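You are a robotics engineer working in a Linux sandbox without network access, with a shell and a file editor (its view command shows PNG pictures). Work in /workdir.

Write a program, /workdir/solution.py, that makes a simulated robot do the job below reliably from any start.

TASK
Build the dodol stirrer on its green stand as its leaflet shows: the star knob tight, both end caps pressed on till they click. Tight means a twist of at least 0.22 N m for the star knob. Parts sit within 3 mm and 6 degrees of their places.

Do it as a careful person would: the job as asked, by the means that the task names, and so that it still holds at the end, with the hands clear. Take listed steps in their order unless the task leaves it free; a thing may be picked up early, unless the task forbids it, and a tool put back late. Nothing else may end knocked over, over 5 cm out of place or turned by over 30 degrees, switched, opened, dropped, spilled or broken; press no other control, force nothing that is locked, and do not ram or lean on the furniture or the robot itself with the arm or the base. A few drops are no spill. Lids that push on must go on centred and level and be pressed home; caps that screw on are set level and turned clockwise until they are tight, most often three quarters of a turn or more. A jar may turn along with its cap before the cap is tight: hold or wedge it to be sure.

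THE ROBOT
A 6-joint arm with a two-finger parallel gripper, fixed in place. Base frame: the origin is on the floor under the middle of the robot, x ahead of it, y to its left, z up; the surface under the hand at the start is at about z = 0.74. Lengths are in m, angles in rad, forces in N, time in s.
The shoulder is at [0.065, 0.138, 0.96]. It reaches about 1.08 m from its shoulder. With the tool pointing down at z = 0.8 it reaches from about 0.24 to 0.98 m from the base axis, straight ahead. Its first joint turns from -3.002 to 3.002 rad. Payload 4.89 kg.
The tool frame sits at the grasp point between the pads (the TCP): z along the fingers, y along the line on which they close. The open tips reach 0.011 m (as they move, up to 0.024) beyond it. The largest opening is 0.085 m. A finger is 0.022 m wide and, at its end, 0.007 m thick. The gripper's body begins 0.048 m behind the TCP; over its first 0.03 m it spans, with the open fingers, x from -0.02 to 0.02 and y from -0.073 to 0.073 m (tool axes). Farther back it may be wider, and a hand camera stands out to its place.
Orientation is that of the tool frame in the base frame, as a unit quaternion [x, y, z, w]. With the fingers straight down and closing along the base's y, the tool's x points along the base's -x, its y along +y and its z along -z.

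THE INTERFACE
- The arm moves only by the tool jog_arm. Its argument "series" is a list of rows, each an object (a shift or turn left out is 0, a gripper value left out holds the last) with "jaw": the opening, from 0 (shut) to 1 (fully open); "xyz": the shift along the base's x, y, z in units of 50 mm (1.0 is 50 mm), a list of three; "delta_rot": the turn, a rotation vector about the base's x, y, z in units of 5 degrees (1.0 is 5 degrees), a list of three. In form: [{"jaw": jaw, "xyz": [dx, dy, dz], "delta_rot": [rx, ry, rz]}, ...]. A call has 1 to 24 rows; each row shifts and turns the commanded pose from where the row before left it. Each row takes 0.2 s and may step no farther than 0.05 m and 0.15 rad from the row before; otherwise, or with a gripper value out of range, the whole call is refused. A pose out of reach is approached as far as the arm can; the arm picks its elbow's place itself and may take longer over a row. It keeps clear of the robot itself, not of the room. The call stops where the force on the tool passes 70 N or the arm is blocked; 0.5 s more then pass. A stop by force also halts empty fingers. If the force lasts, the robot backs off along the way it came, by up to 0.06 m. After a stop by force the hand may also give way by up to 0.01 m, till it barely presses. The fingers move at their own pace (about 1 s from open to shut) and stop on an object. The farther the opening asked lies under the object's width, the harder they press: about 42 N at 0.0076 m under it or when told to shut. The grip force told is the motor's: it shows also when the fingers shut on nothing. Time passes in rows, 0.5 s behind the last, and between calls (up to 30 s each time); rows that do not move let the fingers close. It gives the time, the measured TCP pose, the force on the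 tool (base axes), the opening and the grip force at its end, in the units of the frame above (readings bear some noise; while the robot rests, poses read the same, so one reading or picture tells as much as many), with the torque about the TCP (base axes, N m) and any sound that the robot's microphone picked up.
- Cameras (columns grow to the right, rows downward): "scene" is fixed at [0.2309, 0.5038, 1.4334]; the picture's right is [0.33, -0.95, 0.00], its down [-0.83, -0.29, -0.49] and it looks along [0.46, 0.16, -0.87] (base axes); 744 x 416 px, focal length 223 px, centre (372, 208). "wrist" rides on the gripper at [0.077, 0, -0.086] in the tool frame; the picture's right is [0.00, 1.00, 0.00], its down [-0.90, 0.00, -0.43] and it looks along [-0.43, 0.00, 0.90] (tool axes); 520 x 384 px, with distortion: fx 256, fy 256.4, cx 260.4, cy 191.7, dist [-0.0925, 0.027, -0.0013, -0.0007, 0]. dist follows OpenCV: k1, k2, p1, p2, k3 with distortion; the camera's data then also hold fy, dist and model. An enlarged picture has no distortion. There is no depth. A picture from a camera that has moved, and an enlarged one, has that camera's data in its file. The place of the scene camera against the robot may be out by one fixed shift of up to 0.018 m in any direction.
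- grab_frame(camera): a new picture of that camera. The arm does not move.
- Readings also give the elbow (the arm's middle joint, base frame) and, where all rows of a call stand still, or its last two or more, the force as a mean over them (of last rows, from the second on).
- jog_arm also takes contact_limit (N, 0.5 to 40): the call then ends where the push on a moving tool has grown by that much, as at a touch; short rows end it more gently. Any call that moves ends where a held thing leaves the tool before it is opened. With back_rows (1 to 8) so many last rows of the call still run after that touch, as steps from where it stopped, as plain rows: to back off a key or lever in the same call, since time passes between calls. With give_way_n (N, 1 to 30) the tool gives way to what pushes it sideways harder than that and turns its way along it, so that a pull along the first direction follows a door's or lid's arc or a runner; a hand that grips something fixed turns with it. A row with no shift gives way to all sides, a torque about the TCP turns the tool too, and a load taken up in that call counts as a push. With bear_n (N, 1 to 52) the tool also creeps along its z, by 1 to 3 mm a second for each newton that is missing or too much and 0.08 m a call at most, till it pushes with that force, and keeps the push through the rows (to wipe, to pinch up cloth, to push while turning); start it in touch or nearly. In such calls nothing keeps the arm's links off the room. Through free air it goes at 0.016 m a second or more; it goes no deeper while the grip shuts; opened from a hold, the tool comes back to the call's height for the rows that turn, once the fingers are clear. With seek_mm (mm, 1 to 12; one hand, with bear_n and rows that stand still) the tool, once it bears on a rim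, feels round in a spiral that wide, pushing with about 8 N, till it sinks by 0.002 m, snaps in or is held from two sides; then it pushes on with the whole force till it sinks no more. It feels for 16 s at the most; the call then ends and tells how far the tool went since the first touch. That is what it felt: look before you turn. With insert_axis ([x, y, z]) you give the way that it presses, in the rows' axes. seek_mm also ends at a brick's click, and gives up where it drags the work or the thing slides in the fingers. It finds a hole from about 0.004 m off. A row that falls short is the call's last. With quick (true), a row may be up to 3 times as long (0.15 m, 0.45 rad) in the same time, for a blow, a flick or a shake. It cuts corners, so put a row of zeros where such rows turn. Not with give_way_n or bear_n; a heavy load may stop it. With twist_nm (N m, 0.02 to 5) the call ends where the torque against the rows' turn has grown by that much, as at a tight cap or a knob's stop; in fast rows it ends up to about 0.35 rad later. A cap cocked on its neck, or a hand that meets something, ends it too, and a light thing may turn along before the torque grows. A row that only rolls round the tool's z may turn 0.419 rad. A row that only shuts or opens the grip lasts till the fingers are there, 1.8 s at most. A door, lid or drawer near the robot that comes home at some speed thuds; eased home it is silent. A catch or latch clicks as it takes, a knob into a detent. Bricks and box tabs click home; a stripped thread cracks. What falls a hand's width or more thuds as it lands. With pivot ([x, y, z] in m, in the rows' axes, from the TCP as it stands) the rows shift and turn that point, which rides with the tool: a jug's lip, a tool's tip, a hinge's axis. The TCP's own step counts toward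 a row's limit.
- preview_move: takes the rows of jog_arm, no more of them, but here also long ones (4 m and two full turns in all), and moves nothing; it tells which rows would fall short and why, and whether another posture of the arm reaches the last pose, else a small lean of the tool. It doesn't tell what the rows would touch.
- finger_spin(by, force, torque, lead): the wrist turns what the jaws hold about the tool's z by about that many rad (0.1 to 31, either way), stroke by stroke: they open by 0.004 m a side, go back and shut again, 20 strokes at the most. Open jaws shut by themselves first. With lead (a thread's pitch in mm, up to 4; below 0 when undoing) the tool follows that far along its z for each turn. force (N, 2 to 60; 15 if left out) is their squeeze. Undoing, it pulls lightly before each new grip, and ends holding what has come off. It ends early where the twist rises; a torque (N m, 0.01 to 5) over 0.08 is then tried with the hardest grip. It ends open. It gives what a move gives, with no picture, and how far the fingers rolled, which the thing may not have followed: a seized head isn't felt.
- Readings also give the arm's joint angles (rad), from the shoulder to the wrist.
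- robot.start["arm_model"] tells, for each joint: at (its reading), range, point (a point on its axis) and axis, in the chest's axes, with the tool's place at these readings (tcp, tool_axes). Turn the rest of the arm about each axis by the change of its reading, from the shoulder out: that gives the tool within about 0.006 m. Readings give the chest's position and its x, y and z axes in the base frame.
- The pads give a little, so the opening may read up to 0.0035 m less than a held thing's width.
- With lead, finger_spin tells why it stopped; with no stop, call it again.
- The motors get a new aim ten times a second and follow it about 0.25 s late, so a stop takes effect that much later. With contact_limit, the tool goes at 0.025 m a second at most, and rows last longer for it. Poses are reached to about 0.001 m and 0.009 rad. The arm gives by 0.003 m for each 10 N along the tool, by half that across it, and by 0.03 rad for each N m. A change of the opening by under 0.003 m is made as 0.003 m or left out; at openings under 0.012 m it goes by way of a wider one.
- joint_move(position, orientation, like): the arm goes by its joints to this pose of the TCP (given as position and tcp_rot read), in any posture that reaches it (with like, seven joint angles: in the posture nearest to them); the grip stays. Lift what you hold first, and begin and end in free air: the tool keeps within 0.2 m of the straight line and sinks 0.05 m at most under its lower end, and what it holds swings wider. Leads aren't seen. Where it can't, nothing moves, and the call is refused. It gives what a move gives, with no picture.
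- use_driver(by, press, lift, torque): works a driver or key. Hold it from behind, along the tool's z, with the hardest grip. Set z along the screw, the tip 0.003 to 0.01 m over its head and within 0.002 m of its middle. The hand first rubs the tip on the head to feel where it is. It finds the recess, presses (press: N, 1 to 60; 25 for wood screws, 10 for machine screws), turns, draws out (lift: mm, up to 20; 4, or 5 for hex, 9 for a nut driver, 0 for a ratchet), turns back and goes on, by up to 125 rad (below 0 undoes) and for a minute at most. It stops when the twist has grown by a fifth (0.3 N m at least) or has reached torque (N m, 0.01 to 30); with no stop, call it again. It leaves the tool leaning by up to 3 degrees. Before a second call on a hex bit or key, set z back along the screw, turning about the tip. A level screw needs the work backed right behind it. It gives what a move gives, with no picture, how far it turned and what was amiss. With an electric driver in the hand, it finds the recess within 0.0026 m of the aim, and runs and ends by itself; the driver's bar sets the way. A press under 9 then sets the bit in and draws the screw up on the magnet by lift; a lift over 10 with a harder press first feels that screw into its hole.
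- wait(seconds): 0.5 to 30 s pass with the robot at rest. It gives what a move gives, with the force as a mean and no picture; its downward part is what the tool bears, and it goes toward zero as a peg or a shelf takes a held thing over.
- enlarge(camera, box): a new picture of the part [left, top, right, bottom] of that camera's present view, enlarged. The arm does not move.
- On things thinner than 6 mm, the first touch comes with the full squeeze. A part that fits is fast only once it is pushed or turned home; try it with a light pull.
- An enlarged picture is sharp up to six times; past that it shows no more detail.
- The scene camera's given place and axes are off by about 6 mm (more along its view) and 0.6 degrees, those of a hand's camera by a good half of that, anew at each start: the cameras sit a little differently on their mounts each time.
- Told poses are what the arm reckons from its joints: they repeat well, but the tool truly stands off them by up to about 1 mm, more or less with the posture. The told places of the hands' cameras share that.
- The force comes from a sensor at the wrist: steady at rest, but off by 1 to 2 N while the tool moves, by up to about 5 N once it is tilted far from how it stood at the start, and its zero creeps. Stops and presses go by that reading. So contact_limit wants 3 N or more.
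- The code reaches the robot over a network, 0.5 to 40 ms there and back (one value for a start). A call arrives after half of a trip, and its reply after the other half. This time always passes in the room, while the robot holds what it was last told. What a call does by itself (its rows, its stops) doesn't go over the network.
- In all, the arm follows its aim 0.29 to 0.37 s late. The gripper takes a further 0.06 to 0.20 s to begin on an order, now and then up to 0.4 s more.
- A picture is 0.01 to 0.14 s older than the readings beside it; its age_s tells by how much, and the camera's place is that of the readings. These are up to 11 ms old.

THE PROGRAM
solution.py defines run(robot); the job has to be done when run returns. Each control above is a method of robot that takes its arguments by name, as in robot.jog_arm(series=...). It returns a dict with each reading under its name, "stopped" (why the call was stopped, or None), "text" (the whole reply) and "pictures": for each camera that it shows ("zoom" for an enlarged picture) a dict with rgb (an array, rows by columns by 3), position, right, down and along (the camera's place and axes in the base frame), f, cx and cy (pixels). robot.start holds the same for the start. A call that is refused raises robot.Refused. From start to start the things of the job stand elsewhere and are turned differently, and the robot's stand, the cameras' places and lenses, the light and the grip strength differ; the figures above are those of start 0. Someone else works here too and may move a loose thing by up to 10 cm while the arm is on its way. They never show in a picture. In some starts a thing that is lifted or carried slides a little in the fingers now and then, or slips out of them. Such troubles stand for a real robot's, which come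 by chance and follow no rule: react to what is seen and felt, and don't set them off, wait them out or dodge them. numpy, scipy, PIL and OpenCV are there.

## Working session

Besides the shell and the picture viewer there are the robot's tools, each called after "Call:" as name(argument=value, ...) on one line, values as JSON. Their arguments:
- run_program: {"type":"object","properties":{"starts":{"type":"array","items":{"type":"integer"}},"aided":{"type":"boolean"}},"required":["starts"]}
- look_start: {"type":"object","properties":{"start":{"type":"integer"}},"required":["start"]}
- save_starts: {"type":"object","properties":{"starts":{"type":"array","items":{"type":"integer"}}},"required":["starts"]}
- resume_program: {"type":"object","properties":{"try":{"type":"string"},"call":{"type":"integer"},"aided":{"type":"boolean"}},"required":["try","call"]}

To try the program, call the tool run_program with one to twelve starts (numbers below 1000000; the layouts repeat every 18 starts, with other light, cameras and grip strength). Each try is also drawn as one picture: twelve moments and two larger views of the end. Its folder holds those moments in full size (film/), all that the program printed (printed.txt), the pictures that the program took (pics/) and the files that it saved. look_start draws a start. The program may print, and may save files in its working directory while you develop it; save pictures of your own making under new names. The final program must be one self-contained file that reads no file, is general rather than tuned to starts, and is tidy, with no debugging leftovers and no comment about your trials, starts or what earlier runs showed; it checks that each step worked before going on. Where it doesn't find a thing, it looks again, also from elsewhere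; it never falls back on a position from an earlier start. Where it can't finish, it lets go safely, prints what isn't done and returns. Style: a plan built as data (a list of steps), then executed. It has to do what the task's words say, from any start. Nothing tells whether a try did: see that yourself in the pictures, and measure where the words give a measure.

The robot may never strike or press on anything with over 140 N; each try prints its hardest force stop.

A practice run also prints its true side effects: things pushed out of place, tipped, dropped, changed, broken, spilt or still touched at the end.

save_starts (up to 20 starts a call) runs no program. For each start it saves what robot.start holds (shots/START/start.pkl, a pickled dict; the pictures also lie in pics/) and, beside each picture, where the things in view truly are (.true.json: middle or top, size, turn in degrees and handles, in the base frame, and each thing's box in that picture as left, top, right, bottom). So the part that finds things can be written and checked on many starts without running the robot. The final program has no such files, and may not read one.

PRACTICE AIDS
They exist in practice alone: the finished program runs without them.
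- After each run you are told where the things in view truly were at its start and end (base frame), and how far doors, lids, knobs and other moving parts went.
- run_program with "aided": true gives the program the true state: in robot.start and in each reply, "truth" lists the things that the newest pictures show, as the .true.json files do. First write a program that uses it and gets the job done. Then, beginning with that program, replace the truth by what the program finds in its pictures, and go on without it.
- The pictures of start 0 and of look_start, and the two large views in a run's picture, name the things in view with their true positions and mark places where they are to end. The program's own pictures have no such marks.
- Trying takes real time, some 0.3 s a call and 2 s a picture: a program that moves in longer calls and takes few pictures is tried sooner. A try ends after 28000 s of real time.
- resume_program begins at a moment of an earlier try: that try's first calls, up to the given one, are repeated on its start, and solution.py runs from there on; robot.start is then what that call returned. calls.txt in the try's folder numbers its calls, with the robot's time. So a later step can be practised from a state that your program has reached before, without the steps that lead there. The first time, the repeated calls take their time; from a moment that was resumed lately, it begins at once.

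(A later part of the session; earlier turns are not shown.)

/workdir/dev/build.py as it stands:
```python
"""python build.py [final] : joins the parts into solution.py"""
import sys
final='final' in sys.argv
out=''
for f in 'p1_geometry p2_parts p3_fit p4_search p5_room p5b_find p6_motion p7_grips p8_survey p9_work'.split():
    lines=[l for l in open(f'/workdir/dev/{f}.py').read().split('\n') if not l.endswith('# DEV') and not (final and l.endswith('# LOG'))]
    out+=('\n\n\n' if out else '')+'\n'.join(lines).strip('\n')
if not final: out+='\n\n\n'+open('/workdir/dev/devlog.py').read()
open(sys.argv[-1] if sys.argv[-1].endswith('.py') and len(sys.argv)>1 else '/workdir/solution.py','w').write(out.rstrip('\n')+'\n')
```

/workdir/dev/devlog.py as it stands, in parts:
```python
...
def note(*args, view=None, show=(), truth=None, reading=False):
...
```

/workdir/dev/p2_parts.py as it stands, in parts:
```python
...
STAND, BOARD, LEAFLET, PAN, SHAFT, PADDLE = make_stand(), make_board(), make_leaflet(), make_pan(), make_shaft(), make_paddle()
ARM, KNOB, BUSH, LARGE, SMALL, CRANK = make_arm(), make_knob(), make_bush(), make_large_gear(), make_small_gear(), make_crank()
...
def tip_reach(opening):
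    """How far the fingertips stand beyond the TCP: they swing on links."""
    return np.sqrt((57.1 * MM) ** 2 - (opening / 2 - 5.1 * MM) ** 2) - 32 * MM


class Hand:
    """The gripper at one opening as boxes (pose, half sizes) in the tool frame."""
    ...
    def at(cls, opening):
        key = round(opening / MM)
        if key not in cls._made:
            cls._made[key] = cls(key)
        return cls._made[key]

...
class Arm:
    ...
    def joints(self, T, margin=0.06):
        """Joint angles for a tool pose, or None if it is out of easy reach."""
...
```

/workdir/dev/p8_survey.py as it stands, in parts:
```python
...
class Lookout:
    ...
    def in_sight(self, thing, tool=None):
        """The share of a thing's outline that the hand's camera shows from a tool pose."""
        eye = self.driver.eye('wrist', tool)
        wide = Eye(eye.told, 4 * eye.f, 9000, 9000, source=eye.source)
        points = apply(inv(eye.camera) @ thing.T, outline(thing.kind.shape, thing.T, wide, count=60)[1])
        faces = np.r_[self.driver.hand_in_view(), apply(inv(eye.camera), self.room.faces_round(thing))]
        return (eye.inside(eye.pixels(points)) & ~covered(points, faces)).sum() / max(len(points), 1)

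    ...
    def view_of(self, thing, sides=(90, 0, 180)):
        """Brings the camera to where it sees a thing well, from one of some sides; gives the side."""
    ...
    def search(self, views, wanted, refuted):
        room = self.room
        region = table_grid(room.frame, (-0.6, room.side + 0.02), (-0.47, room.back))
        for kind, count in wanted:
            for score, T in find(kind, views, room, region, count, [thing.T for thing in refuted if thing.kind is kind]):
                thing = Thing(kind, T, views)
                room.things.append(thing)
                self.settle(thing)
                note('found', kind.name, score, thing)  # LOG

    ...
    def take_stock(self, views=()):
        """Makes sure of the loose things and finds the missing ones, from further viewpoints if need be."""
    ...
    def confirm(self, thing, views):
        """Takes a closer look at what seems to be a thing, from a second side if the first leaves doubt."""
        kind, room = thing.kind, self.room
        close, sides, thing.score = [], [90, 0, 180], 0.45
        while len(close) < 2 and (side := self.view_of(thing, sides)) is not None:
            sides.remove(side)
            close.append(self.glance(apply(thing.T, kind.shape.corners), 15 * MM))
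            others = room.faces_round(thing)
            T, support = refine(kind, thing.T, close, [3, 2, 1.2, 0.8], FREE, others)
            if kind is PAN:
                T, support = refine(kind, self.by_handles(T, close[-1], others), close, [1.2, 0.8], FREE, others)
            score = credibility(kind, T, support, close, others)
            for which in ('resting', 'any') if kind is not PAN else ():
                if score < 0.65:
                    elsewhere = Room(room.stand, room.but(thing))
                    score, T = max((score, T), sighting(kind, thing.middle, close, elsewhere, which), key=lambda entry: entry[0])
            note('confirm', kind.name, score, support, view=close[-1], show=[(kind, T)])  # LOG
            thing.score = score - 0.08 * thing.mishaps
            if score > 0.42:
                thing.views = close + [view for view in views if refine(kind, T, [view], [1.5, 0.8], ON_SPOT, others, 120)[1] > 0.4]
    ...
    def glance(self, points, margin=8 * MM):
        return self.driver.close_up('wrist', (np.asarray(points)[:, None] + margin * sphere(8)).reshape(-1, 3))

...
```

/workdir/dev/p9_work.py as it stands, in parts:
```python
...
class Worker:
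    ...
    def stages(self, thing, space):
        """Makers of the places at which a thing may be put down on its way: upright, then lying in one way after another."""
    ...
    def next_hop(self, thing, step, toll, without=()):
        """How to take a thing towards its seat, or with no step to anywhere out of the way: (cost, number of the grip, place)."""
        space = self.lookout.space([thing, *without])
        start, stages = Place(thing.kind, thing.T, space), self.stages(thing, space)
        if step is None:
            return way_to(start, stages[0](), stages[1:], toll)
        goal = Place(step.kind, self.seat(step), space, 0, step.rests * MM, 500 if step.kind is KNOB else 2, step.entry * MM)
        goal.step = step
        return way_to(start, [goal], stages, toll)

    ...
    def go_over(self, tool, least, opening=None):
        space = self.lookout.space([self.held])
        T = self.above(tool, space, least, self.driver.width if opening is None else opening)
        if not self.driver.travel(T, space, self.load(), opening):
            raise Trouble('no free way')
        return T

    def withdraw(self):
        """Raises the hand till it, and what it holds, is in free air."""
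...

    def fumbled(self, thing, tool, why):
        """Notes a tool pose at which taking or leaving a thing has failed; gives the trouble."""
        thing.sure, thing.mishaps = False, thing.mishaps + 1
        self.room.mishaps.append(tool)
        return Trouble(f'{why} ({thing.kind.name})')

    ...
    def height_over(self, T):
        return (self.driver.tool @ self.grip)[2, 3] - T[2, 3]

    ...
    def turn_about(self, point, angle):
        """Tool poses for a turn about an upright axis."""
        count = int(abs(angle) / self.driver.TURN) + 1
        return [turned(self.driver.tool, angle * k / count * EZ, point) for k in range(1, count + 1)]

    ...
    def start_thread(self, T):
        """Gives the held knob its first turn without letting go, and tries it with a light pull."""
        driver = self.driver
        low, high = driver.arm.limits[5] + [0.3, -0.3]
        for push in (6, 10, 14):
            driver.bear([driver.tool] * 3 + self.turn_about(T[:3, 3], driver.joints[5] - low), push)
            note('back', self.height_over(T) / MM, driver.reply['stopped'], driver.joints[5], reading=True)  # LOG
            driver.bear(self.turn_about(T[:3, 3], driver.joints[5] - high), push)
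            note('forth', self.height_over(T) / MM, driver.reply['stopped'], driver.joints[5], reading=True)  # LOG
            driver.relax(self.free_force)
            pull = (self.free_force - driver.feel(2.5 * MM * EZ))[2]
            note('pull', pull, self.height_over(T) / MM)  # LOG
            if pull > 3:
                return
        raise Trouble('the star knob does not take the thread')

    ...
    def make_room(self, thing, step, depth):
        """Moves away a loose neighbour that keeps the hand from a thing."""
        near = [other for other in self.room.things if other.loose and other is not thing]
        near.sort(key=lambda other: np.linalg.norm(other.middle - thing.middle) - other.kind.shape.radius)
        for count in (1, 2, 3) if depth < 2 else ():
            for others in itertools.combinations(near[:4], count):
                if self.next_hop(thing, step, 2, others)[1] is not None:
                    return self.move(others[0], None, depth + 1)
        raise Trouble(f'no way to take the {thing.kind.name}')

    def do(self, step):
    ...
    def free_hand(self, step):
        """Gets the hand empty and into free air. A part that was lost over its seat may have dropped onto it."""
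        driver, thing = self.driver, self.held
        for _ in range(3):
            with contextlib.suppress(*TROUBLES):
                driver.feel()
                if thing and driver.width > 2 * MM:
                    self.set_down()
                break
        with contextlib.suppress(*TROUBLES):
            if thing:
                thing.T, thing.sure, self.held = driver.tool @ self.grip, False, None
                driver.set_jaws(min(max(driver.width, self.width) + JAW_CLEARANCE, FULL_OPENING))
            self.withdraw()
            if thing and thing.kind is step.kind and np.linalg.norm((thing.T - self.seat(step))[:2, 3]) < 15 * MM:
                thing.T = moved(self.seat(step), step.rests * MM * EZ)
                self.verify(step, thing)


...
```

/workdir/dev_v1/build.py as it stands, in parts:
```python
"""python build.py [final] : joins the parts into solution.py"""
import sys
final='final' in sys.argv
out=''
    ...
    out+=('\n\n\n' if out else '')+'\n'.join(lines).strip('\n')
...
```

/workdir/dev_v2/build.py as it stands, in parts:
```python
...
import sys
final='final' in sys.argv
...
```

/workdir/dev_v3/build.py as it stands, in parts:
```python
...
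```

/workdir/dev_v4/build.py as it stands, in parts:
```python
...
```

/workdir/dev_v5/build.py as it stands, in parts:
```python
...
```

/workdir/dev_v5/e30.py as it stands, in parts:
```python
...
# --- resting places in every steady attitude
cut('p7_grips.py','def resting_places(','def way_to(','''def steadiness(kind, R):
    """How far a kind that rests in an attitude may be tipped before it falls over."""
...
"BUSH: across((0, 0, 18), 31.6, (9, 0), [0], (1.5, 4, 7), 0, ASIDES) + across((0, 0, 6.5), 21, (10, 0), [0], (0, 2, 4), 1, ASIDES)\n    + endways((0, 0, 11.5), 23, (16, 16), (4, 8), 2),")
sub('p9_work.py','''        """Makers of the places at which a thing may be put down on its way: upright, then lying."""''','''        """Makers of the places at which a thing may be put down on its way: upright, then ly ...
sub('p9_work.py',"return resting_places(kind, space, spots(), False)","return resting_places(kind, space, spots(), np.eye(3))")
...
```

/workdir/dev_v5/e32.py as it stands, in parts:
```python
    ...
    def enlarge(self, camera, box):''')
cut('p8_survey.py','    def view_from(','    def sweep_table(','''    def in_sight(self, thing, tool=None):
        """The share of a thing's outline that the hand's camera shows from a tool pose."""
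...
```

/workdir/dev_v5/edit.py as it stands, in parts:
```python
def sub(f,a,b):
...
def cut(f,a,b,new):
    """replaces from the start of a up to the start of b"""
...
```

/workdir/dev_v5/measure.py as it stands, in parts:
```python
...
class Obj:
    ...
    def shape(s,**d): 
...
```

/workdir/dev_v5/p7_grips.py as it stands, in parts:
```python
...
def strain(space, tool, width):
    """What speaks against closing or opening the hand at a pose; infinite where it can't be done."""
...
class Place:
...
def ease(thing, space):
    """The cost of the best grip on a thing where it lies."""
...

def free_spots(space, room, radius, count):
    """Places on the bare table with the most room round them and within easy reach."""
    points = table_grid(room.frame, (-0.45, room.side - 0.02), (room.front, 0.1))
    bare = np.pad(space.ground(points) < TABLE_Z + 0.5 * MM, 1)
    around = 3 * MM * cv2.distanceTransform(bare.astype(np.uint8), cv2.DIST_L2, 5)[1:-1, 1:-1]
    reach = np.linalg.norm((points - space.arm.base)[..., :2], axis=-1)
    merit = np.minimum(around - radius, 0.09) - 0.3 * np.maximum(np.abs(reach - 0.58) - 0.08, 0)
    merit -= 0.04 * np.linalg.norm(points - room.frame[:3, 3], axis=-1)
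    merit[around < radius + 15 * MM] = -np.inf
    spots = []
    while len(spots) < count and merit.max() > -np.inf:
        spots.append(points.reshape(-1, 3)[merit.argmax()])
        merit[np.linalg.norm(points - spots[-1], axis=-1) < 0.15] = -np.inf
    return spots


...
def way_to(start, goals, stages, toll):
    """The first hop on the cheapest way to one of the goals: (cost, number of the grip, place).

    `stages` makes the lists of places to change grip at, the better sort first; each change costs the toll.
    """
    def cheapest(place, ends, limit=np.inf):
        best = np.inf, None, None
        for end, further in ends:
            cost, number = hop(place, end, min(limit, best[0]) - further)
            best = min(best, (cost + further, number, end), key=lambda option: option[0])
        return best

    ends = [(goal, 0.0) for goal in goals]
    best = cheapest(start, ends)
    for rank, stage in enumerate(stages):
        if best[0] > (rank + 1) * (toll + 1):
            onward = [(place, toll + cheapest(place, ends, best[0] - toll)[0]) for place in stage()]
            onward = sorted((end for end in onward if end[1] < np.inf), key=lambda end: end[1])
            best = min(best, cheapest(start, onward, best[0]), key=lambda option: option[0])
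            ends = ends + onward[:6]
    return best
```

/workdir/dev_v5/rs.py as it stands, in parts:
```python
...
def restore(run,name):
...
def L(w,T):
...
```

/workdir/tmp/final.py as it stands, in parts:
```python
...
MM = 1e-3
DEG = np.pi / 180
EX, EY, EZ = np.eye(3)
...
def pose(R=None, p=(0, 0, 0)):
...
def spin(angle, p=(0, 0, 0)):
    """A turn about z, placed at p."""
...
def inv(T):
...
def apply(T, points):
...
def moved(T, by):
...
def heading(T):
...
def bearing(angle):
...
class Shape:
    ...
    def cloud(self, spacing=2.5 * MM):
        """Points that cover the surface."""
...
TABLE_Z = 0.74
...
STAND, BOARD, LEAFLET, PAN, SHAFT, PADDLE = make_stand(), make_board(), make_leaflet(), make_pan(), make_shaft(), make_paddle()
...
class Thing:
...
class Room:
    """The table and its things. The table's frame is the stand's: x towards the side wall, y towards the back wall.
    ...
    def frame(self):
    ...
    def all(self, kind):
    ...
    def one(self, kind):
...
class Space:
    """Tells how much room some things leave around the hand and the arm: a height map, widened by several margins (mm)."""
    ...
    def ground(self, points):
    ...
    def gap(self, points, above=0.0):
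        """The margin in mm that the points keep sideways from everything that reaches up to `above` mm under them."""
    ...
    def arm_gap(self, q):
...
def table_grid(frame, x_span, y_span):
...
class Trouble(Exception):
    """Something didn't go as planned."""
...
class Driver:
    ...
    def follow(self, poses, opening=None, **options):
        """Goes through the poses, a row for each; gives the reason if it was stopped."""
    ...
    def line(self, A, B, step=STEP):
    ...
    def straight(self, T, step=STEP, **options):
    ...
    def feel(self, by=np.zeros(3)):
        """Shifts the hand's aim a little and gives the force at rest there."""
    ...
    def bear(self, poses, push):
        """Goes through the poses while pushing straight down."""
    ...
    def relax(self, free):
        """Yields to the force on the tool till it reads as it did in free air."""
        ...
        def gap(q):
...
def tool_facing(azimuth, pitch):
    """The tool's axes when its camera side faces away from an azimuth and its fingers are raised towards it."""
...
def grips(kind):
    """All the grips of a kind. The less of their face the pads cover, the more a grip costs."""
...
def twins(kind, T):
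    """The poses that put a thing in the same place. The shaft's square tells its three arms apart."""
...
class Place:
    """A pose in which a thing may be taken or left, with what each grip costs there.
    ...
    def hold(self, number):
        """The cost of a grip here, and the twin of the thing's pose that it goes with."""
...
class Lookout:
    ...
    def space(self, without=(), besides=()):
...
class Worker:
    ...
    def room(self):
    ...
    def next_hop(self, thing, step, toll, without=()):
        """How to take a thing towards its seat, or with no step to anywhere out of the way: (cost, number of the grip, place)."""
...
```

```bash
cd /workdir/dev; cat > t42.py <<'E'
from rs import *
w=restore('017_start123','trouble1')
th=w.room.all(PADDLE)[1]; other=w.room.all(PADDLE)[0]
sp=w.lookout.space([th,other])
rows=[]
for k,T0 in enumerate(twins(PADDLE,th.T)):
  for n,g in enumerate(grips(PADDLE)):
    tool=T0@g.T
    lean=np.arccos(-tool[2,2])/DEG
    if lean>80 or abs(tool[2,1])>0.65: continue
    q=sp.arm.joints(tool,0.0)
    if q is None: continue
    hi=sp.arm.joints(moved(tool,0.09*EZ),0.0)
    hand=Hand.at(g.width+4*MM)
    rows.append((round(g.width/MM),round(g.slant/DEG),round(lean),round(g.cost,1),g.fits,sp.arm.joints(tool) is not None,hi is not None,sp.gap(apply(tool,hand.tip_points),0.8),sp.gap(apply(tool,hand.back_points),3.8),round(sp.arm_gap(q))))
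from collections import Counter
print(len(rows))
for r,c in sorted(Counter((r[0],r[2],r[4],r[5],r[6],r[7],r[8],r[9]) for r in rows).items()): print(r,c)
E
python t42.py; sed -n 150,212p p2_parts.py; grep -n "HOLDER\|^BOARD\|^PADDLE" -A3 p2_parts.py | head -50
```

```text
254
(42, 47, False, False, True, 0, 0, 12) 16
(42, 47, False, True, True, 0, 0, 12) 2
(42, 55, False, False, True, 0, 0, 5) 8
(42, 55, False, False, True, 0, 0, 6) 8
(42, 55, False, False, True, 0, 0, 7) 2
(42, 55, False, True, True, 0, 0, 3) 8
(42, 55, False, True, True, 0, 0, 4) 10
(42, 55, False, True, True, 0, 0, 5) 2
(42, 62, False, False, True, 0, 0, -8) 4
(42, 62, False, False, True, 0, 0, -7) 10
(42, 62, False, False, True, 0, 0, -6) 10
(42, 62, False, False, True, 0, 0, -5) 2
(50, 40, True, False, True, 0, 0, 12) 12
(50, 40, True, False, True, 4, 0, 12) 6
(50, 40, True, True, True, 0, 0, 12) 8
(50, 40, True, True, True, 0, 1, 12) 2
(50, 40, True, True, True, 0, 2, 12) 2
(50, 40, True, True, True, 4, 0, 12) 2
(50, 47, True, True, True, 0, 0, 6) 2
(50, 47, True, True, True, 0, 0, 7) 2
(50, 47, True, True, True, 0, 0, 8) 4
(50, 47, True, True, True, 0, 0, 9) 8
(50, 47, True, True, True, 0, 0, 10) 4
(50, 47, True, True, True, 0, 0, 11) 2
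(50, 47, True, True, True, 0, 0, 12) 2
(50, 47, True, True, True, 0, 1, 9) 2
(50, 47, True, True, True, 0, 2, 7) 2
(50, 47, True, True, True, 0, 2, 8) 2
(50, 47, True, True, True, 2, 0, 11) 2
(50, 47, True, True, True, 4, 0, 9) 2
(50, 47, True, True, True, 4, 0, 10) 4
(50, 47, True, True, True, 4, 0, 11) 2
(50, 55, True, True, True, 0, 0, -4) 2
(50, 55, True, True, True, 0, 0, -3) 10
(50, 55, True, True, True, 0, 0, -2) 6
(50, 55, True, True, True, 0, 0, -1) 6
(50, 55, True, True, True, 0, 0, 0) 5
(50, 55, True, True, True, 0, 0, 1) 2
(50, 55, True, True, True, 0, 1, 0) 1
(50, 55, True, True, True, 2, 0, 0) 2
(50, 55, True, True, True, 4, 0, -2) 2
(50, 55, True, True, True, 4, 0, -1) 1
(50, 55, True, True, True, 4, 0, 0) 1
(50, 55, True, True, True, 4, 1, 0) 1
(50, 55, True, True, True, 4, 2, -1) 1
(50, 62, True, True, True, 0, 0, -15) 2
(50, 62, True, True, True, 0, 0, -14) 4
(50, 62, True, True, True, 0, 0, -13) 8
(50, 62, True, True, True, 0, 0, -12) 10
(50, 62, True, True, True, 0, 0, -11) 4
(50, 62, True, True, True, 0, 0, -10) 4
(50, 62, True, True, True, 4, 0, -13) 2
(50, 62, True, True, True, 4, 0, -12) 2
(50, 62, True, True, True, 4, 0, -11) 4
(50, 70, True, False, True, 0, 0, -26) 2
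(50, 70, True, False, True, 0, 0, -25) 6
(50, 70, True, False, True, 0, 0, -24) 6
(50, 70, True, False, True, 4, 0, -24) 4
(50, 70, True, False, True, 4, 0, -23) 2

    @classmethod
    def at(cls, opening):
        key = round(opening / MM)
        if key not in cls._made:
            cls._made[key] = cls(key)
        return cls._made[key]

    def __init__(self, opening):
        h, tip = opening / 2, tip_reach(opening * MM) / MM
        elbow = np.interp(opening, [0, 45, 85], [53, 59, 61]), np.interp(opening, [0, 45, 85], [-62, -75, -86])
        knuckle, heel = (h + 7.6, tip - 45.5), (h + 25.5, tip - 50.5)
        pad = self._box((-11, 11), (h, h + 7), (tip - 37.5, tip))
        finger = [self._box((-8, 8), (h + 6, h + 13.5), (tip - 41, tip - 6)), self._link(knuckle, heel, 6.5, 15),
                  self._link(heel, elbow, 7, 15), self._link((12.7, -77.5), knuckle, 6, 19.5), self._link((30, -84), elbow, 7, 7)]
        body = [self._box((-18, 18), (-23, 23), (-70, -48)), self._box((-18, 18), (-41, 41), (-101, -66)),
                self._box((-56, -30), (-28, 28), (-120, -82)), self._box((36, 72), (-7, 7), (-126, -102)),
                (pose(CAMERA[:3, :3], (81, 0, -99)), np.full(3, 13.5))]
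        body += [(spin(k * 45 * DEG, (0, 0, -160)), np.array([39, 17, 60])) for k in range(4)]
        mirror = spin(np.pi)
        self.pads = self._scaled([pad, (mirror @ pad[0], pad[1])])
        self.fingers = self._scaled(finger + [(mirror @ T, half) for T, half in finger])
        self.body = self._scaled(body)
        self.boxes = self.pads + self.fingers + self.body
        self.tip = tip * MM
        self._into = np.concatenate([inv(T)[:3] for T, _ in self.boxes], dtype=np.float32)
        self._halves = np.concatenate([half for _, half in self.boxes], dtype=np.float32)[:, None]
        self.tip_points = self._skin(self.pads + [self.fingers[0], self.fingers[5]], 3.7 * MM, tip * MM - 24 * MM)
        self.back_points = np.r_[self._skin(self.pads + self.fingers, 9 * MM, -1, tip * MM - 22 * MM), self._skin(self.body, 14 * MM, -1)]
        self.extremes = np.r_[self._skin(self.pads, 20 * MM, tip * MM - MM), self._skin(self.fingers[2::5] + self.body[2:5], 1, -1)]
        self.faces = np.concatenate([apply(T, block(*2 * (half[:2] / MM + 0.7), -half[2] / MM - 0.7, half[2] / MM + 0.7).faces)
                                     for T, half in self.pads + self.fingers + self.body[:2]])

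    @staticmethod
    def _box(*spans):
        return pose(None, np.mean(spans, 1)), np.ptp(spans, axis=1) / 2

    @staticmethod
    def _link(a, b, radius, half_width):
        way = np.subtract(b, a)
        turn = rot([np.arctan2(way[1], way[0]), 0, 0])
        return pose(turn, (0, *np.add(a, b) / 2)), np.array([half_width, np.hypot(*way) / 2 + 0.8 * radius, radius])

    @staticmethod
    def _scaled(boxes):
        return [(pose(T[:3, :3], T[:3, 3] * MM), half * MM) for T, half in boxes]

    @staticmethod
    def _skin(boxes, spacing, z_from, z_to=1.0):
        points = []
        for T, half in boxes:
            grid = np.stack(np.meshgrid(*(np.linspace(-s, s, int(2 * s / spacing) + 2) for s in half)), -1).reshape(-1, 3)
            points.append(apply(T, grid[(np.abs(grid) > half - 1e-9).any(1)]))
        points = np.concatenate(points)
        return points[(points[:, 2] >= z_from) & (points[:, 2] <= z_to)]

    def touches(self, points, margin):
        """Whether one of the points, given in the tool frame, lies within a margin of the hand."""
        near = points[points[:, 2] < self.tip + margin].T.astype(np.float32)
        inside = np.abs(self._into[:, :3] @ near + self._into[:, 3:]) < self._halves + np.float32(margin)
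        return (inside[0::3] & inside[1::3] & inside[2::3]).any()


10:HOLDERS = [shift(-85 * MM, y * MM, 10 * MM) for y in (140, 95, 50)]
11-
12-
13-class Kind:
--
44:    holders = [tube(rectangle(45, 8), rectangle(54.6, 17.6), 8, 58, at=shift(*H[:2, 3] / MM)) for H in HOLDERS]
45-    peg = lathe([(4.8, 8), (4.8, 32), (3, 34), (0, 34)], 12, at=shift(40, 95))
46-    return Kind('parts board', 'wood', 1, [block(250, 360, 0, 8)], [*holders, peg])
47-
```

```bash
cd /workdir/dev; cat > t43.py <<'E'
from rs import *
w=restore('017_start109',115)
th=w.room.one(KNOB); step=w.plan[6]
c,n,pl=w.next_hop(th,step,2); g=grips(KNOB)[n]
print(c,g.cost,g.T[:3,3]/MM,g.slant, 'tip z',(g.T[:3,3]+g.T[:3,2]*tip_reach(g.width))/MM)
sp=w.lookout.space([th]); start=Place(KNOB,th.T,sp)
for n,g in enumerate(grips(KNOB)):
    if g.slant<0.01 and g.width>0.03 and abs(g.T[0,3])+abs(g.T[1,3])<1e-4: print(n,round(g.cost,2),(g.T[:3,3]/MM).round(1),round(heading(g.T)/DEG),g.fits,start.hold(n)[0],pl.hold(n)[0])
w=restore('017_start109',120); print(inv(w.grip)[:3,3]/MM)
E
python t43.py; grep -n "^KNOB\|def star" -A8 p2_parts.py | head -30; for r in 017_start110 017_start112 017_start114 017_start124 016_start45 016_start46; do grep -A9 "pick star knob" ../runs/$r/log.txt | grep "pick" | cut -c1-100;  grep -B1 -A2 " back " ../runs/$r/log.txt | cut -c1-130; done
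```

```text
0.6135069729995004 0.2264852918762384 [ 0.         -3.5        36.25441159] 0.0 tip z [ 0.  -3.5 13. ]
360 1.09 [ 0.   0.  42.3] 0 True inf 0.10111640487167331
365 0.26 [ 0.   0.  39.3] 0 True inf 0.10064045236409189
370 0.0 [ 0.   0.  36.3] 0 True inf 0.10017587229890368
1080 1.09 [ 0.   0.  42.3] 0 True inf 0.1014117081073504
1085 0.26 [ 0.   0.  39.3] 0 True inf 0.100935755599769
1090 0.0 [ 0.   0.  36.3] 0 True inf 0.10047117553458078
[-0.61357711 -3.32990194 36.71520433]
29:def star(r):
30-    return (r + 1.6 * np.cos(np.pi * np.arange(36) / 3))[:, None] * circle(1, 36)
31-
32-
33-def make_stand():
34-    bolts = [prism(circle(7.5, 6), 10, 15, at=shift(45 + x, y), seen=False) for x, y in rectangle(262, 172)]
35-    return Kind('stand', 'green', 1, [
36-        block(290, 200, 0, 10, 2.5, at=shift(45)),
37-        lathe([(92.1, 10), (92.1, 21.8), (83.7, 21.8), (80.7, 18.7), (80.7, 10)], 48),
  87 pick star knob 0.19 w 39.0 slant 0.0 to <447.0 -254.0 0.0 h45.0 t0.0> False
 539 pick star knob 0.17 w 39.0 slant 0.0 to <142.0 -0.0 118.6 h0.0 t0.0> True
 559 lower False [-0.074 -0.15 7.7] F [1.0 -1.3 3.3] M [-0.05 0.08 0.03] w 38.7
 565 back 0.027 None -2.7 F [0.1 -3.1 3.7] M [0.01 0.05 -0.69] w 38.7
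 575 forth -1.1 None 2.7 F [-3.5 -4.6 4.5] M [-0.01 -0.04 0.04] w 38.7
 581 pull 7.6 -1.1
 343 pick star knob 3.1 w 39.0 slant 7.5 to <-102.0 -212.0 0.0 h45.1 t0.0> False
 381 pick star knob 0.19 w 39.0 slant 0.0 to <142.0 -0.0 118.6 h0.0 t0.0> True
 401 lower False [-0.0 -0.3 7.8] F [1.0 0.2 2.5] M [-0.15 -0.01 0.01] w 38.8
 409 back 0.016 None -2.7 F [-0.1 0.5 3.2] M [-0.15 0.02 -0.77] w 38.4
 419 forth -1.3 None 2.7 F [1.0 -1.6 5.2] M [-0.17 0.09 0.03] w 38.4
 425 pull 4.9 -1.2
  87 pick star knob 0.16 w 39.0 slant 0.0 to <-216.0 -14.0 0.0 h90.0 t0.0> False
 456 pick star knob 0.17 w 39.0 slant 0.0 to <142.0 0.0 118.6 h0.0 t0.0> True
 477 lower False [0.3 0.042 8.0] F [-1.6 0.6 3.4] M [0.0 0.12 -0.04] w 38.7
 484 back 1.3 None -2.7 F [2.2 0.5 4.9] M [-0.02 0.13 -1.0] w 38.0
 494 forth 0.34 None 2.7 F [3.7 -1.1 4.6] M [0.14 0.25 0.02] w 38.0
 498 pull 5.4 0.45
  81 pick star knob 0.17 w 39.0 slant 0.0 to <-135.0 -242.0 0.0 h45.0 t0.0> False
 618 pick star knob 0.25 w 39.0 slant 0.0 to <142.0 0.0 118.6 h0.0 t0.0> True
 639 lower False [0.84 0.089 7.7] F [0.1 1.0 2.1] M [-0.1 0.02 0.02] w 38.8
 646 back 0.23 None -2.7 F [0.8 2.3 3.3] M [-0.05 0.05 -0.63] w 38.8
 656 forth -0.86 None 2.7 F [-0.8 -0.3 4.1] M [-0.05 0.03 0.06] w 38.8
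 661 pull 3.4 -0.86
 522 pick star knob 0.19 w 39.0 slant 0.0 to <142.0 -0.0 118.6 h0.0 t0.0> True
 543 lower False [-0.046 0.029 8.0] F [-1.7 -2.8 1.7] M [0.01 0.05 0.03] w 38.7
 551 back 1.4 None -2.7 F [-0.7 -3.8 3.5] M [-0.07 0.13 -0.62] w 38.7
 561 forth 0.36 None 2.7 F [-1.5 -5.8 3.8] M [0.05 0.08 0.05] w 38.7
 566 pull 5.5 0.36
 638 pick star knob 0.57 w 39.0 slant 0.0 to <142.0 -0.0 118.6 h0.0 t0.0> True
 662 lower False [-0.14 -0.16 8.0] F [-0.5 1.4 2.5] M [-0.09 -0.03 0.01] w 33.6
 668 back 1.8 None -2.7 F [-2.2 -3.9 3.0] M [-0.07 -0.04 -0.89] w 38.5
 678 forth 0.45 None 2.7 F [-3.0 -5.5 4.0] M [-0.17 0.18 0.05] w 38.5
 684 pull 5.6 0.45
```

```bash
cd /workdir/dev; cat p5b_find.py; sed -n 1,28p p2_parts.py; cat t35.py | head -30
```

```text
from p5_room import *  # DEV


# ---------------------------------------------------------------- finding things

def unexplained(view, room, colour):
    """Where a view shows a colour (for mirroring steel: sharp edges) that no known thing accounts for."""
    to_camera = inv(view.camera)
    if colour == 'mirror':
        steps = [cv2.Sobel(view.tone, cv2.CV_32F, *d) / 8 for d in ((1, 0), (0, 1))]
        found = np.clip(np.hypot(*(np.abs(step).max(2) for step in steps)) / 0.03 - 0.7, 0, 1)
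    else:
        found = likeness(view.tone, colour, view.source.table)
    mask = view.shadow(view.hidden)
    blind = mask.copy()
    for thing in room.things:
        if thing.kind is LEAFLET or thing.kind.colour == colour or colour == 'mirror':
            shadow = view.shadow(apply(to_camera, thing.faces))
            if thing.kind is LEAFLET:
                blind |= shadow
            elif thing.kind is BOARD and colour == 'mirror':
                shadow[:] = 0
                edges = view.project(apply(thing.T, BOARD.shape.edges[:, :2]))
                cv2.polylines(shadow, list(edges.round().astype(np.int32)), False, 1, 3)
            mask |= shadow
    grown = cv2.dilate(mask, np.ones((int(8 * MM * view.f / 0.5) | 1,) * 2, np.uint8))
    return found * (1 - grown), 1 - blind.astype(np.float32)


def likely_spots(kind, views, room, count, region):
    """The places on the table where a kind's colour shows most; `region` is a grid of points 3 mm apart."""
    paint = kind.spots.mean(0)
    size = np.linalg.norm((kind.spots - paint)[:, :2], axis=1).mean() / (3 * MM)
    points = region + min(paint[2] + 4 * MM, 0.035) * EZ
    total, seen = np.zeros((2, *region.shape[:2]), np.float32)
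    for view in views:
        values, inside = view.sample(np.dstack(unexplained(view, room, kind.colour)), points)
        total += values[..., 0] * inside
        seen += values[..., 1] * inside
    share = total / (seen + 0.5)
    share = cv2.GaussianBlur(share, (0, 0), 0.7 * size) - 0.6 * cv2.GaussianBlur(share, (0, 0), 2 * size)
    spots = []
    while len(spots) < count and share.max() > 0.015:
        row, column = np.unravel_index(share.argmax(), share.shape)
        spots.append(points[row, column])
        cv2.circle(share, (int(column), int(row)), int(1.7 * size + 2), 0, -1)
    return spots


def paint_share(kind, T, views, others=None):
    """How much of a thing's visible paint has its colour in the views."""
    shares = [[1.0]]
    for view in views if COLOURS[kind.colour] else ():
        spots = painted_spots(kind, T, view, others)
        if len(spots):
            shares.append(likeness(view.sample(view.tone, apply(T, spots)[None])[0], kind.colour, view.source.table)[0])
    return np.concatenate(shares).mean()


def credibility(kind, T, support, views, others):
    """A score for a fitted pose that is over 0.5 for a sure one."""
    sunk = TABLE_Z - apply(T, kind.shape.corners)[:, 2].min()
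    shown, bare = (np.array([len(outline(kind.shape, T, view, faces, 100)[0]) for view in views]) for faces in (others, None))
    return (support - 0.3 * (1 - paint_share(kind, T, views, others)) + 0.03 * (tilt(T) < 5 * DEG) - 30 * max(sunk - 2 * MM, 0)
            - 0.4 * max(1 - shown.sum() / 40, 0) - 0.8 * max(0.65 - shown.sum() / (bare.sum() + 1), 0))


def sighting(kind, spot, views, room, which, slack=None):
    """The pose that best explains what the views show near a spot, with its score."""
    radius = kind.shape.radius
    if slack is None:
        slack = np.linalg.norm((kind.spots.mean(0) - kind.shape.middle)[:2]) + 0.45 * radius + 4 * MM
    others = room.faces_near(spot, radius + slack)
    views = [view for view in views if view.takes_in(spot, radius)]

    def clearness(view):
        ring = apply(inv(view.camera), spot + 0.6 * radius * sphere(24)[:12])
        open_to = view.inside(view.pixels(ring)) & ~covered(ring, np.concatenate([view.hidden, apply(inv(view.camera), others)]))
        return open_to.mean() ** 2 * view.scale(spot) * unit(view.camera[:3, 3] - spot)[2]

    views = sorted(views, key=clearness, reverse=True)[:4]
    size = template_size(kind) if which != 'any' else min(template_size(kind), 24)
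    starts = []
    for view in views[:2]:
        for T in match_templates(kind, view, spot, *attitudes(kind, which), slack, size, 6 if which == 'any' else 4):
            if all(apart(kind, T, other) > 0.1 * radius for other in starts):
                starts.append(T)
    doubt = UPRIGHT if which == 'upright' else FREE
    coarse = max(2.2 * radius / size / MM, 2.0)
    rough = [refine(kind, T, views[:3], [coarse, 0.6 * coarse], doubt, None, 120) for T in starts]
    best = -1, None
    for T, _ in sorted(rough, key=lambda fit: -fit[1])[:3]:
        T, support = refine(kind, T, views, [0.5 * coarse, 1.0, 0.8], doubt, others)
        best = max(best, (credibility(kind, T, support, views, others), T), key=lambda entry: entry[0])
    return best


def find(kind, views, room, region, count=1, refuted=()):
    """Looks for things of a kind that the room doesn't hold yet; gives (score, pose) for each, the best first.

    Places where a closer look has shown no such thing are passed over.
    """
    def new(middle, poses):
        return all(np.linalg.norm(apply(T, kind.shape.middle) - middle) > 0.5 * kind.shape.radius for T in poses)

    def look(spot, which):
        score, T = sighting(kind, spot, views, room, which)
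        return score if T is not None and new(apply(T, kind.shape.middle), refuted) else -1, T, spot

    first = 'upright' if kind in (STAND, BOARD, PAN) else 'resting'
    seen = [look(spot, first) for spot in likely_spots(kind, views, room, count + 4 + len(refuted), region)]
    seen.sort(key=lambda entry: -entry[0])
    for k, (score, T, spot) in enumerate(seen):
        if first == 'resting' and (k < count and (score < 0.6 or tilt(T) > 5 * DEG) or seen[:count][-1][0] < 0.45):
            seen[k] = max(seen[k], look(spot, 'any'), key=lambda entry: entry[0])
    found = []
    for score, T, _ in sorted(seen, key=lambda entry: -entry[0]):
        if score > 0.27 and new(apply(T, kind.shape.middle), [other for _, other in found]):
            found.append((score, T))
    return found[:count]


def table_grid(frame, x_span, y_span):
    x, y = np.meshgrid(np.arange(*x_span, 3 * MM), np.arange(*y_span, 3 * MM))
    return apply(frame, np.stack([x, y, 0 * x], -1))


def table_tone(views, frame):
    """The colour that the bare table has in the views."""
    points = table_grid(frame, (-0.3, 0.45), (-0.42, -0.2))[::3, ::3]
    return np.median(np.concatenate([tone[inside] for tone, inside in (view.sample(view.tone, points) for view in views)]), axis=0)


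def table_edge(views, frame, span, strip):
    """How far along a frame's x the brown table gives way to the yellow wall."""
    points = table_grid(frame, span, strip)
    total = count = 0
    for view in views:
        tone, inside = view.sample(view.tone, points)
        yellow = np.clip((tone - view.source.table) @ np.float32([-1, 2, -1]), -0.05, 0.15)
        both = inside[:, 3:] & inside[:, :-3]
        total, count = total + ((yellow[:, 3:] - yellow[:, :-3]) * both).sum(0), count + both.sum(0)
    return span[0] + 3 * MM * (1.5 + np.argmax(total / (count + 50)))


def find_leaflet(views, frame):
    """The pose behind the stand at which the card's rim is whiter than what lies just outside it."""
    low, high = LEAFLET.shape.corners[:, 0].max(), rot([-29.5 * DEG, 0, 0]) @ EZ
    rim = lambda out: np.r_[np.linspace(-low * EX, low * EX, 16) - out * high,
                            np.concatenate([np.linspace(0.02 * high, 0.28 * high, 10) + side * (low + out) * EX for side in (-1, 1)])]
    places = table_grid(frame, (-0.25, 0.2), (0.1, 0.22)).reshape(-1, 1, 3)
    best = -np.inf, None
    for turn in heading(frame) + np.arange(-8, 9) * DEG:
        score = 0
        for view in views:
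            blue = view.tone[..., 2]
            (inner, seen), (outer, too) = (view.sample(blue, places + apply(spin(turn), rim(out))) for out in (-4 * MM, 4 * MM))
            score = score + (np.clip(inner - outer, -0.3, 0.5) * seen * too).sum(1)
        best = max(best, (score.max(), spin(turn, places[score.argmax(), 0])), key=lambda entry: entry[0])
    return best[1]
from p1_geometry import *  # DEV


# ---------------------------------------------------------------- the things of the job (sizes in mm)
# Every frame has its origin on the underside, on the axis about which the thing is fitted, and z up.

TABLE_Z = 0.74
AXLE_X, STUD_X, DOWEL_X = 61.0, 142.0, 170.0
SLOT_X = 48.0
HOLDERS = [shift(-85 * MM, y * MM, 10 * MM) for y in (140, 95, 50)]


class Kind:
    """A type of thing: its shape, the colour of its painted solids and how often it repeats about z (0: round)."""

    def __init__(self, name, colour, fold, painted, bare=(), weight_at=None):
        self.name, self.colour, self.fold = name, colour, fold
        self.shape = Shape(*painted, *bare, centred=fold != 1)
        self.spots = Shape(*painted).scatter(160)
        self.weight_at = np.array(weight_at) * MM if weight_at else self.shape.middle * EZ


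def cogs(count, root, waist, tip, widths):
    flank = np.c_[[root, waist, tip], np.array(widths) / 2]
    tooth = np.r_[flank * [1, -1], flank[::-1]]
    return np.concatenate([tooth @ spin(2 * np.pi * k / count)[:2, :2].T for k in range(count)])


from rs import *
import re,ast
for d in sorted(glob.glob('/workdir/runs/01[2-6]_*')):
    run=d.split('/')[-1]; k=0; shut=None
    lines=open(d+'/log.txt').read().splitlines()
    for i,l in enumerate(lines):
        p=l.split()
        if p[1]=='shut': shut=int(p[0])
        if p[1]=='pick': pick=l
        if p[1]=='TROUBLE':
            k+=1
            if 'slip' in l:
                D=pickle.load(open(f'{d}/dbg/trouble{k}.pkl','rb')); st=D['things'][0][1]; F=inv(spin(heading(st),(*st[:2,3],TABLE_Z)))
                name=re.match(r' *\d+ pick ([a-z ]+) ',pick)[1]
                nxt=[m for m in lines[i:] if ' pick '+name in m][:1]
                held=[t for t in D['things'] if t[4]]
                print(run,name,'dt',int(p[0])-shut,'hand',(apply(F,np.array(D['reply']['position']))/MM).round(),re.search(r'w [\d.]+ slant [\d.]+',pick)[0],'| next',nxt[0][:60] if nxt else None)
```

```bash
cd /workdir/dev; cp -r /workdir/dev /workdir/dev_v6; cat > e50.py <<'E'
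from edit import *
# A: knob thread
cut('p9_work.py','''        for push in (6, 10, 14):
            driver.bear([driver.tool] * 3 + self.turn_about''','''            note('forth', ''','''        for push in (6, 10, 14):
            driver.bear([driver.tool] * 3 + self.turn_about(T[:3, 3], driver.joints[5] - high), push)
''')
E
cat edit.py; grep -n "def start_thread" -A18 p9_work.py
```

```text
def sub(f,a,b):
    s=open(f).read(); assert s.count(a)==1,(f,s.count(a),a); open(f,'w').write(s.replace(a,b))
def cut(f,a,b,new):
    """replaces from the start of a up to the start of b"""
    s=open(f).read(); assert s.count(a)==1,(f,s.count(a),a); i=s.index(a); j=s.index(b,i+1) if b else len(s); open(f,'w').write(s[:i]+new+s[j:])
362:    def start_thread(self, T):
363-        """Gives the held knob its first turn without letting go, and tries it with a light pull."""
364-        driver = self.driver
365-        low, high = driver.arm.limits[5] + [0.3, -0.3]
366-        for push in (6, 10, 14):
367-            driver.bear([driver.tool] * 3 + self.turn_about(T[:3, 3], driver.joints[5] - low), push)
368-            note('back', self.height_over(T) / MM, driver.reply['stopped'], driver.joints[5], reading=True)  # LOG
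369-            driver.bear(self.turn_about(T[:3, 3], driver.joints[5] - high), push)
370-            note('forth', self.height_over(T) / MM, driver.reply['stopped'], driver.joints[5], reading=True)  # LOG
371-            driver.relax(self.free_force)
372-            pull = (self.free_force - driver.feel(2.5 * MM * EZ))[2]
373-            note('pull', pull, self.height_over(T) / MM)  # LOG
374-            if pull > 3:
375-                return
376-        raise Trouble('the star knob does not take the thread')
377-
378-    def verify(self, step, thing):
379-        """Looks whether a part that was let go sits in its place; only then does it count as fitted. Gives how high it sits."""
380-        kind, expected, others = thing.kind, thing.T, self.room.faces_round(thing)
```

```bash
cd /workdir/dev; cat > e50.py <<'E'
from edit import *
cut('p9_work.py','''        for push in (6, 10, 14):
            driver.bear([driver.tool] * 3 + self.turn_about''','''        raise Trouble('the star knob does not take the thread')''','''        for push in (6, 10, 14):
            driver.bear([driver.tool] * 3 + self.turn_about(T[:3, 3], driver.joints[5] - high), push)
            note('forth', self.height_over(T) / MM, driver.reply['stopped'], driver.joints[5], reading=True)  # LOG
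            driver.relax(self.free_force)
            pull = (self.free_force - driver.feel(3.5 * MM * EZ))[2]
            note('pull', pull, self.height_over(T) / MM)  # LOG
            if pull > 3:
                return
            driver.follow(self.turn_about(T[:3, 3], driver.joints[5] - low), twist_nm=0.15)
''')
# B: a part lost near its seat
sub('p9_work.py','''        if kind is PAN:
            self.lookout.view_of(thing)
        view = self.lookout.glance(apply(expected''','''        if kind is PAN or np.linalg.norm((self.driver.tool - expected)[:2, 3]) > 0.02 and self.lookout.in_sight(thing) < 0.2:
            self.lookout.view_of(thing)
        view = self.lookout.glance(apply(expected''')
sub('p9_work.py','[:2, 3]) < 15 * MM:\n                thing.T = moved(self.seat','[:2, 3]) < 0.06:\n                thing.T = moved(self.seat')
sub('p9_work.py','A part that was lost over its seat may have dropped onto it.','A part that was lost near its seat may be on it.')
# C: planner
sub('p9_work.py','''            return way_to(start, stages[0](), stages[1:], toll)
''','''            handy = lambda place: space.arm.joints(pose(tool_facing(0, 0), place.T[:3, 3] + 0.17 * EZ)) is not None
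            ways = (way_to(start, list(filter(handy, stage())), stages[k + 1:], toll) for k, stage in enumerate(stages))
            return next((way for way in ways if way[1] is not None), (np.inf, None, None))
''')
sub('p7_grips.py','''    ends = [(goal, 0.0) for goal in goals]
    best = cheapest(start, ends)
    for rank, stage in enumerate(stages):
        if best[0] > (rank + 1) * (toll + 1):
''','''    ends, stages = [(goal, 0.0) for goal in goals], [functools.cache(stage) for stage in stages]
    best = cheapest(start, ends)
    for rank, stage in enumerate(stages + stages[:-1] if goals else ()):
        if best[0] > ((rank + 1) * (toll + 1) if rank < len(stages) else 1000):
''')
sub('p7_grips.py','''    `stages` makes the lists of places to change grip at, the better sort first; each change costs the toll.
''','''    `stages` makes the lists of places to change grip at, the better sort first; each change costs the toll. A way that
    leads from a better sort to a worse one is taken only if there is no other.
''')
# D: dragging
sub('p7_grips.py','''def free_spots(space, room, radius, count):''','''def fingertip_poses(thing):
    """Poses in which the shut fingertips, leaning in various ways, rest on a thing over its centre of weight."""
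    alone, tips = Space(Room(thing, []), [thing]), Hand.at(0.0).tip_points
    spot = apply(thing.T, thing.kind.weight_at)
    for azimuth, lean, roll in itertools.product(range(0, 360, 30), (0, 15, 30, 40, 48, 56), (0, 90, -90)):
        R = tool_facing(azimuth * DEG, lean * DEG) @ spin(roll * DEG)[:3, :3]
        points = tips @ R.T
        place = spot - points[points[:, 2] < points[:, 2].min() + 0.5 * MM].mean(0)
        yield pose(R, place + (alone.ground(points + place) - (points + place)[:, 2]).max() * EZ)


def way_to_drag(thing, space):
    """How to slide a low thing to where it can be gripped: (the hand's pose on it, the shift), or None."""
    points = apply(thing.T, thing.kind.shape.cloud())
    tools = [(strain(space, T, 0.0), T) for T in fingertip_poses(thing) if T[2, 3] < TABLE_Z + 0.07]
    tools = sorted((tool for tool in tools if tool[0] < np.inf), key=lambda tool: tool[0])[:8]
    best = np.inf, None
    for length, azimuth in itertools.product((0.02, 0.04, 0.06), range(0, 360, 30)) if tools else ():
        way = length * bearing(azimuth * DEG)
        on_table = apply(inv(space.room.frame), thing.middle + way)[1] > space.room.front
        if on_table and all(space.gap(points + share * way, -1.5) >= 1 for share in (0.35, 0.7, 1)):
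            cost = 40 * length + ease(Thing(thing.kind, moved(thing.T, way)), space)
            for there, T in tools if cost < best[0] else ():
                further = max(strain(space, moved(T, share * way), 0.0) for share in (0.5, 1))
                best = min(best, (cost + there + further, (T, way)), key=lambda option: option[0])
    return best[1]


def free_spots(space, room, radius, count):''')
sub('p9_work.py','''        """Moves away a loose neighbour that keeps the hand from a thing."""''','''        """Moves away a loose neighbour that keeps the hand from a thing, or else slides the thing into the open."""''')
sub('p9_work.py','''        raise Trouble(f'no way to take the {thing.kind.name}')
''','''        thing.mishaps += 1
        way = way_to_drag(thing, self.lookout.space([thing]))
        if way is None:
            raise Trouble(f'no way to take the {thing.kind.name}')
        self.drag(thing, *way)
''')
sub('p9_work.py','''    def fumbled(self, thing, tool, why):''','''    def drag(self, thing, tool, way):
        """Slides a thing along with the shut fingertips pressed lightly on it."""
        driver = self.driver
        note('drag', thing.kind.name, tool, way / MM)  # LOG
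        self.go_over(tool, 0.06, 0.0)
        driver.straight(moved(tool, 8 * MM * EZ), 15 * MM, contact_limit=8)
        free = driver.feel()
        if driver.straight(moved(tool, -5 * MM * EZ), 3 * MM, contact_limit=4):
            note('touch', (driver.tool[:3, 3] - tool[:3, 3]) / MM, reading=True)  # LOG
            driver.bear([driver.tool] * 3 + driver.line(driver.tool, moved(driver.tool, way), 3 * MM), 7)
            note('dragged', (driver.tool[:3, 3] - tool[:3, 3]) / MM, driver.reply['stopped'], reading=True)  # LOG
            driver.relax(free)
        driver.straight(moved(driver.tool, 20 * MM * EZ), 7 * MM)
        self.withdraw()
        thing.T, thing.views, thing.sure = moved(thing.T, way), [], False
        self.lookout.take_stock() if not self.lookout.confirm(thing, []) else None

    def fumbled(self, thing, tool, why):''')
sub('p9_work.py','''        self.lookout.take_stock() if not self.lookout.confirm(thing, []) else None
''','''        if not self.lookout.confirm(thing, []):
            raise Trouble(f'the {thing.kind.name} has not come along')
''')
# E: search on top of the fitted parts
sub('p8_survey.py','''        region = table_grid(room.frame, (-0.6, room.side + 0.02), (-0.47, room.back))
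''','''        region = table_grid(room.frame, (-0.6, room.side + 0.02), (-0.47, room.back))
        region[..., 2] = Space(room, [thing for thing in room.things if thing.fitted]).ground(region)
''')
E
python e50.py; cat > t44.py <<'E'
from rs import *
w=restore('017_start123','trouble1')
step=w.plan[2]
for th in w.room.all(PADDLE):
    t0=time.time(); c,n,pl=w.next_hop(th,step,2); print(L(w,th.T),c,pl and L(w,pl.T),time.time()-t0)
    t0=time.time(); c,n,pl=w.next_hop(th,None,2); print('   away',c,pl and L(w,pl.T),time.time()-t0)
th=w.room.all(PADDLE)[1]
for wo in ([th],[th,w.room.all(PADDLE)[0]]):
    t0=time.time(); r=way_to_drag(th,w.lookout.space(wo)); print(r and (L(w,r[0]),w.room.frame[:3,:3].T@r[1],r[0][:3,:3].round(2)),time.time()-t0)
E
python t44.py
```

```text
<266.5 139.1 10.0 h0.6 t0.0> 15.804497145713244 <-241.5 -273.5 2.4 h45.0 t83.6> 2.429244041442871
   away 3.4096641205917693 <-241.5 -273.5 2.4 h45.0 t83.6> 0.23366427421569824
<299.9 269.6 11.0 h-148.6 t84.7> inf None 1.625986099243164
   away inf None 0.3995785713195801
<243.0 -285.8 2.4 h28.7 t83.6> 10.391812609681292 <229.5 -243.5 20.5 h135.0 t84.9> 1.457514762878418
   away 0.912310603111621 <-241.5 -273.5 2.4 h45.0 t83.6> 0.15077996253967285
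('<322.6 228.3 46.4 h-165.0 t140.0>', array([ 0.01413949, -0.01414478,  0.        ]), array([[-0.87,  0.38,  0.32],
       [ 0.5 ,  0.66,  0.56],
       [-0.  ,  0.64, -0.77]])) 2.1125500202178955
('<322.6 228.3 46.4 h-165.0 t140.0>', array([ 0.01413949, -0.01414478,  0.        ]), array([[-0.87,  0.38,  0.32],
       [ 0.5 ,  0.66,  0.56],
       [-0.  ,  0.64, -0.77]])) 1.8006455898284912
```

```bash
cd /workdir/dev; python build.py
```

```text
(no output)
```

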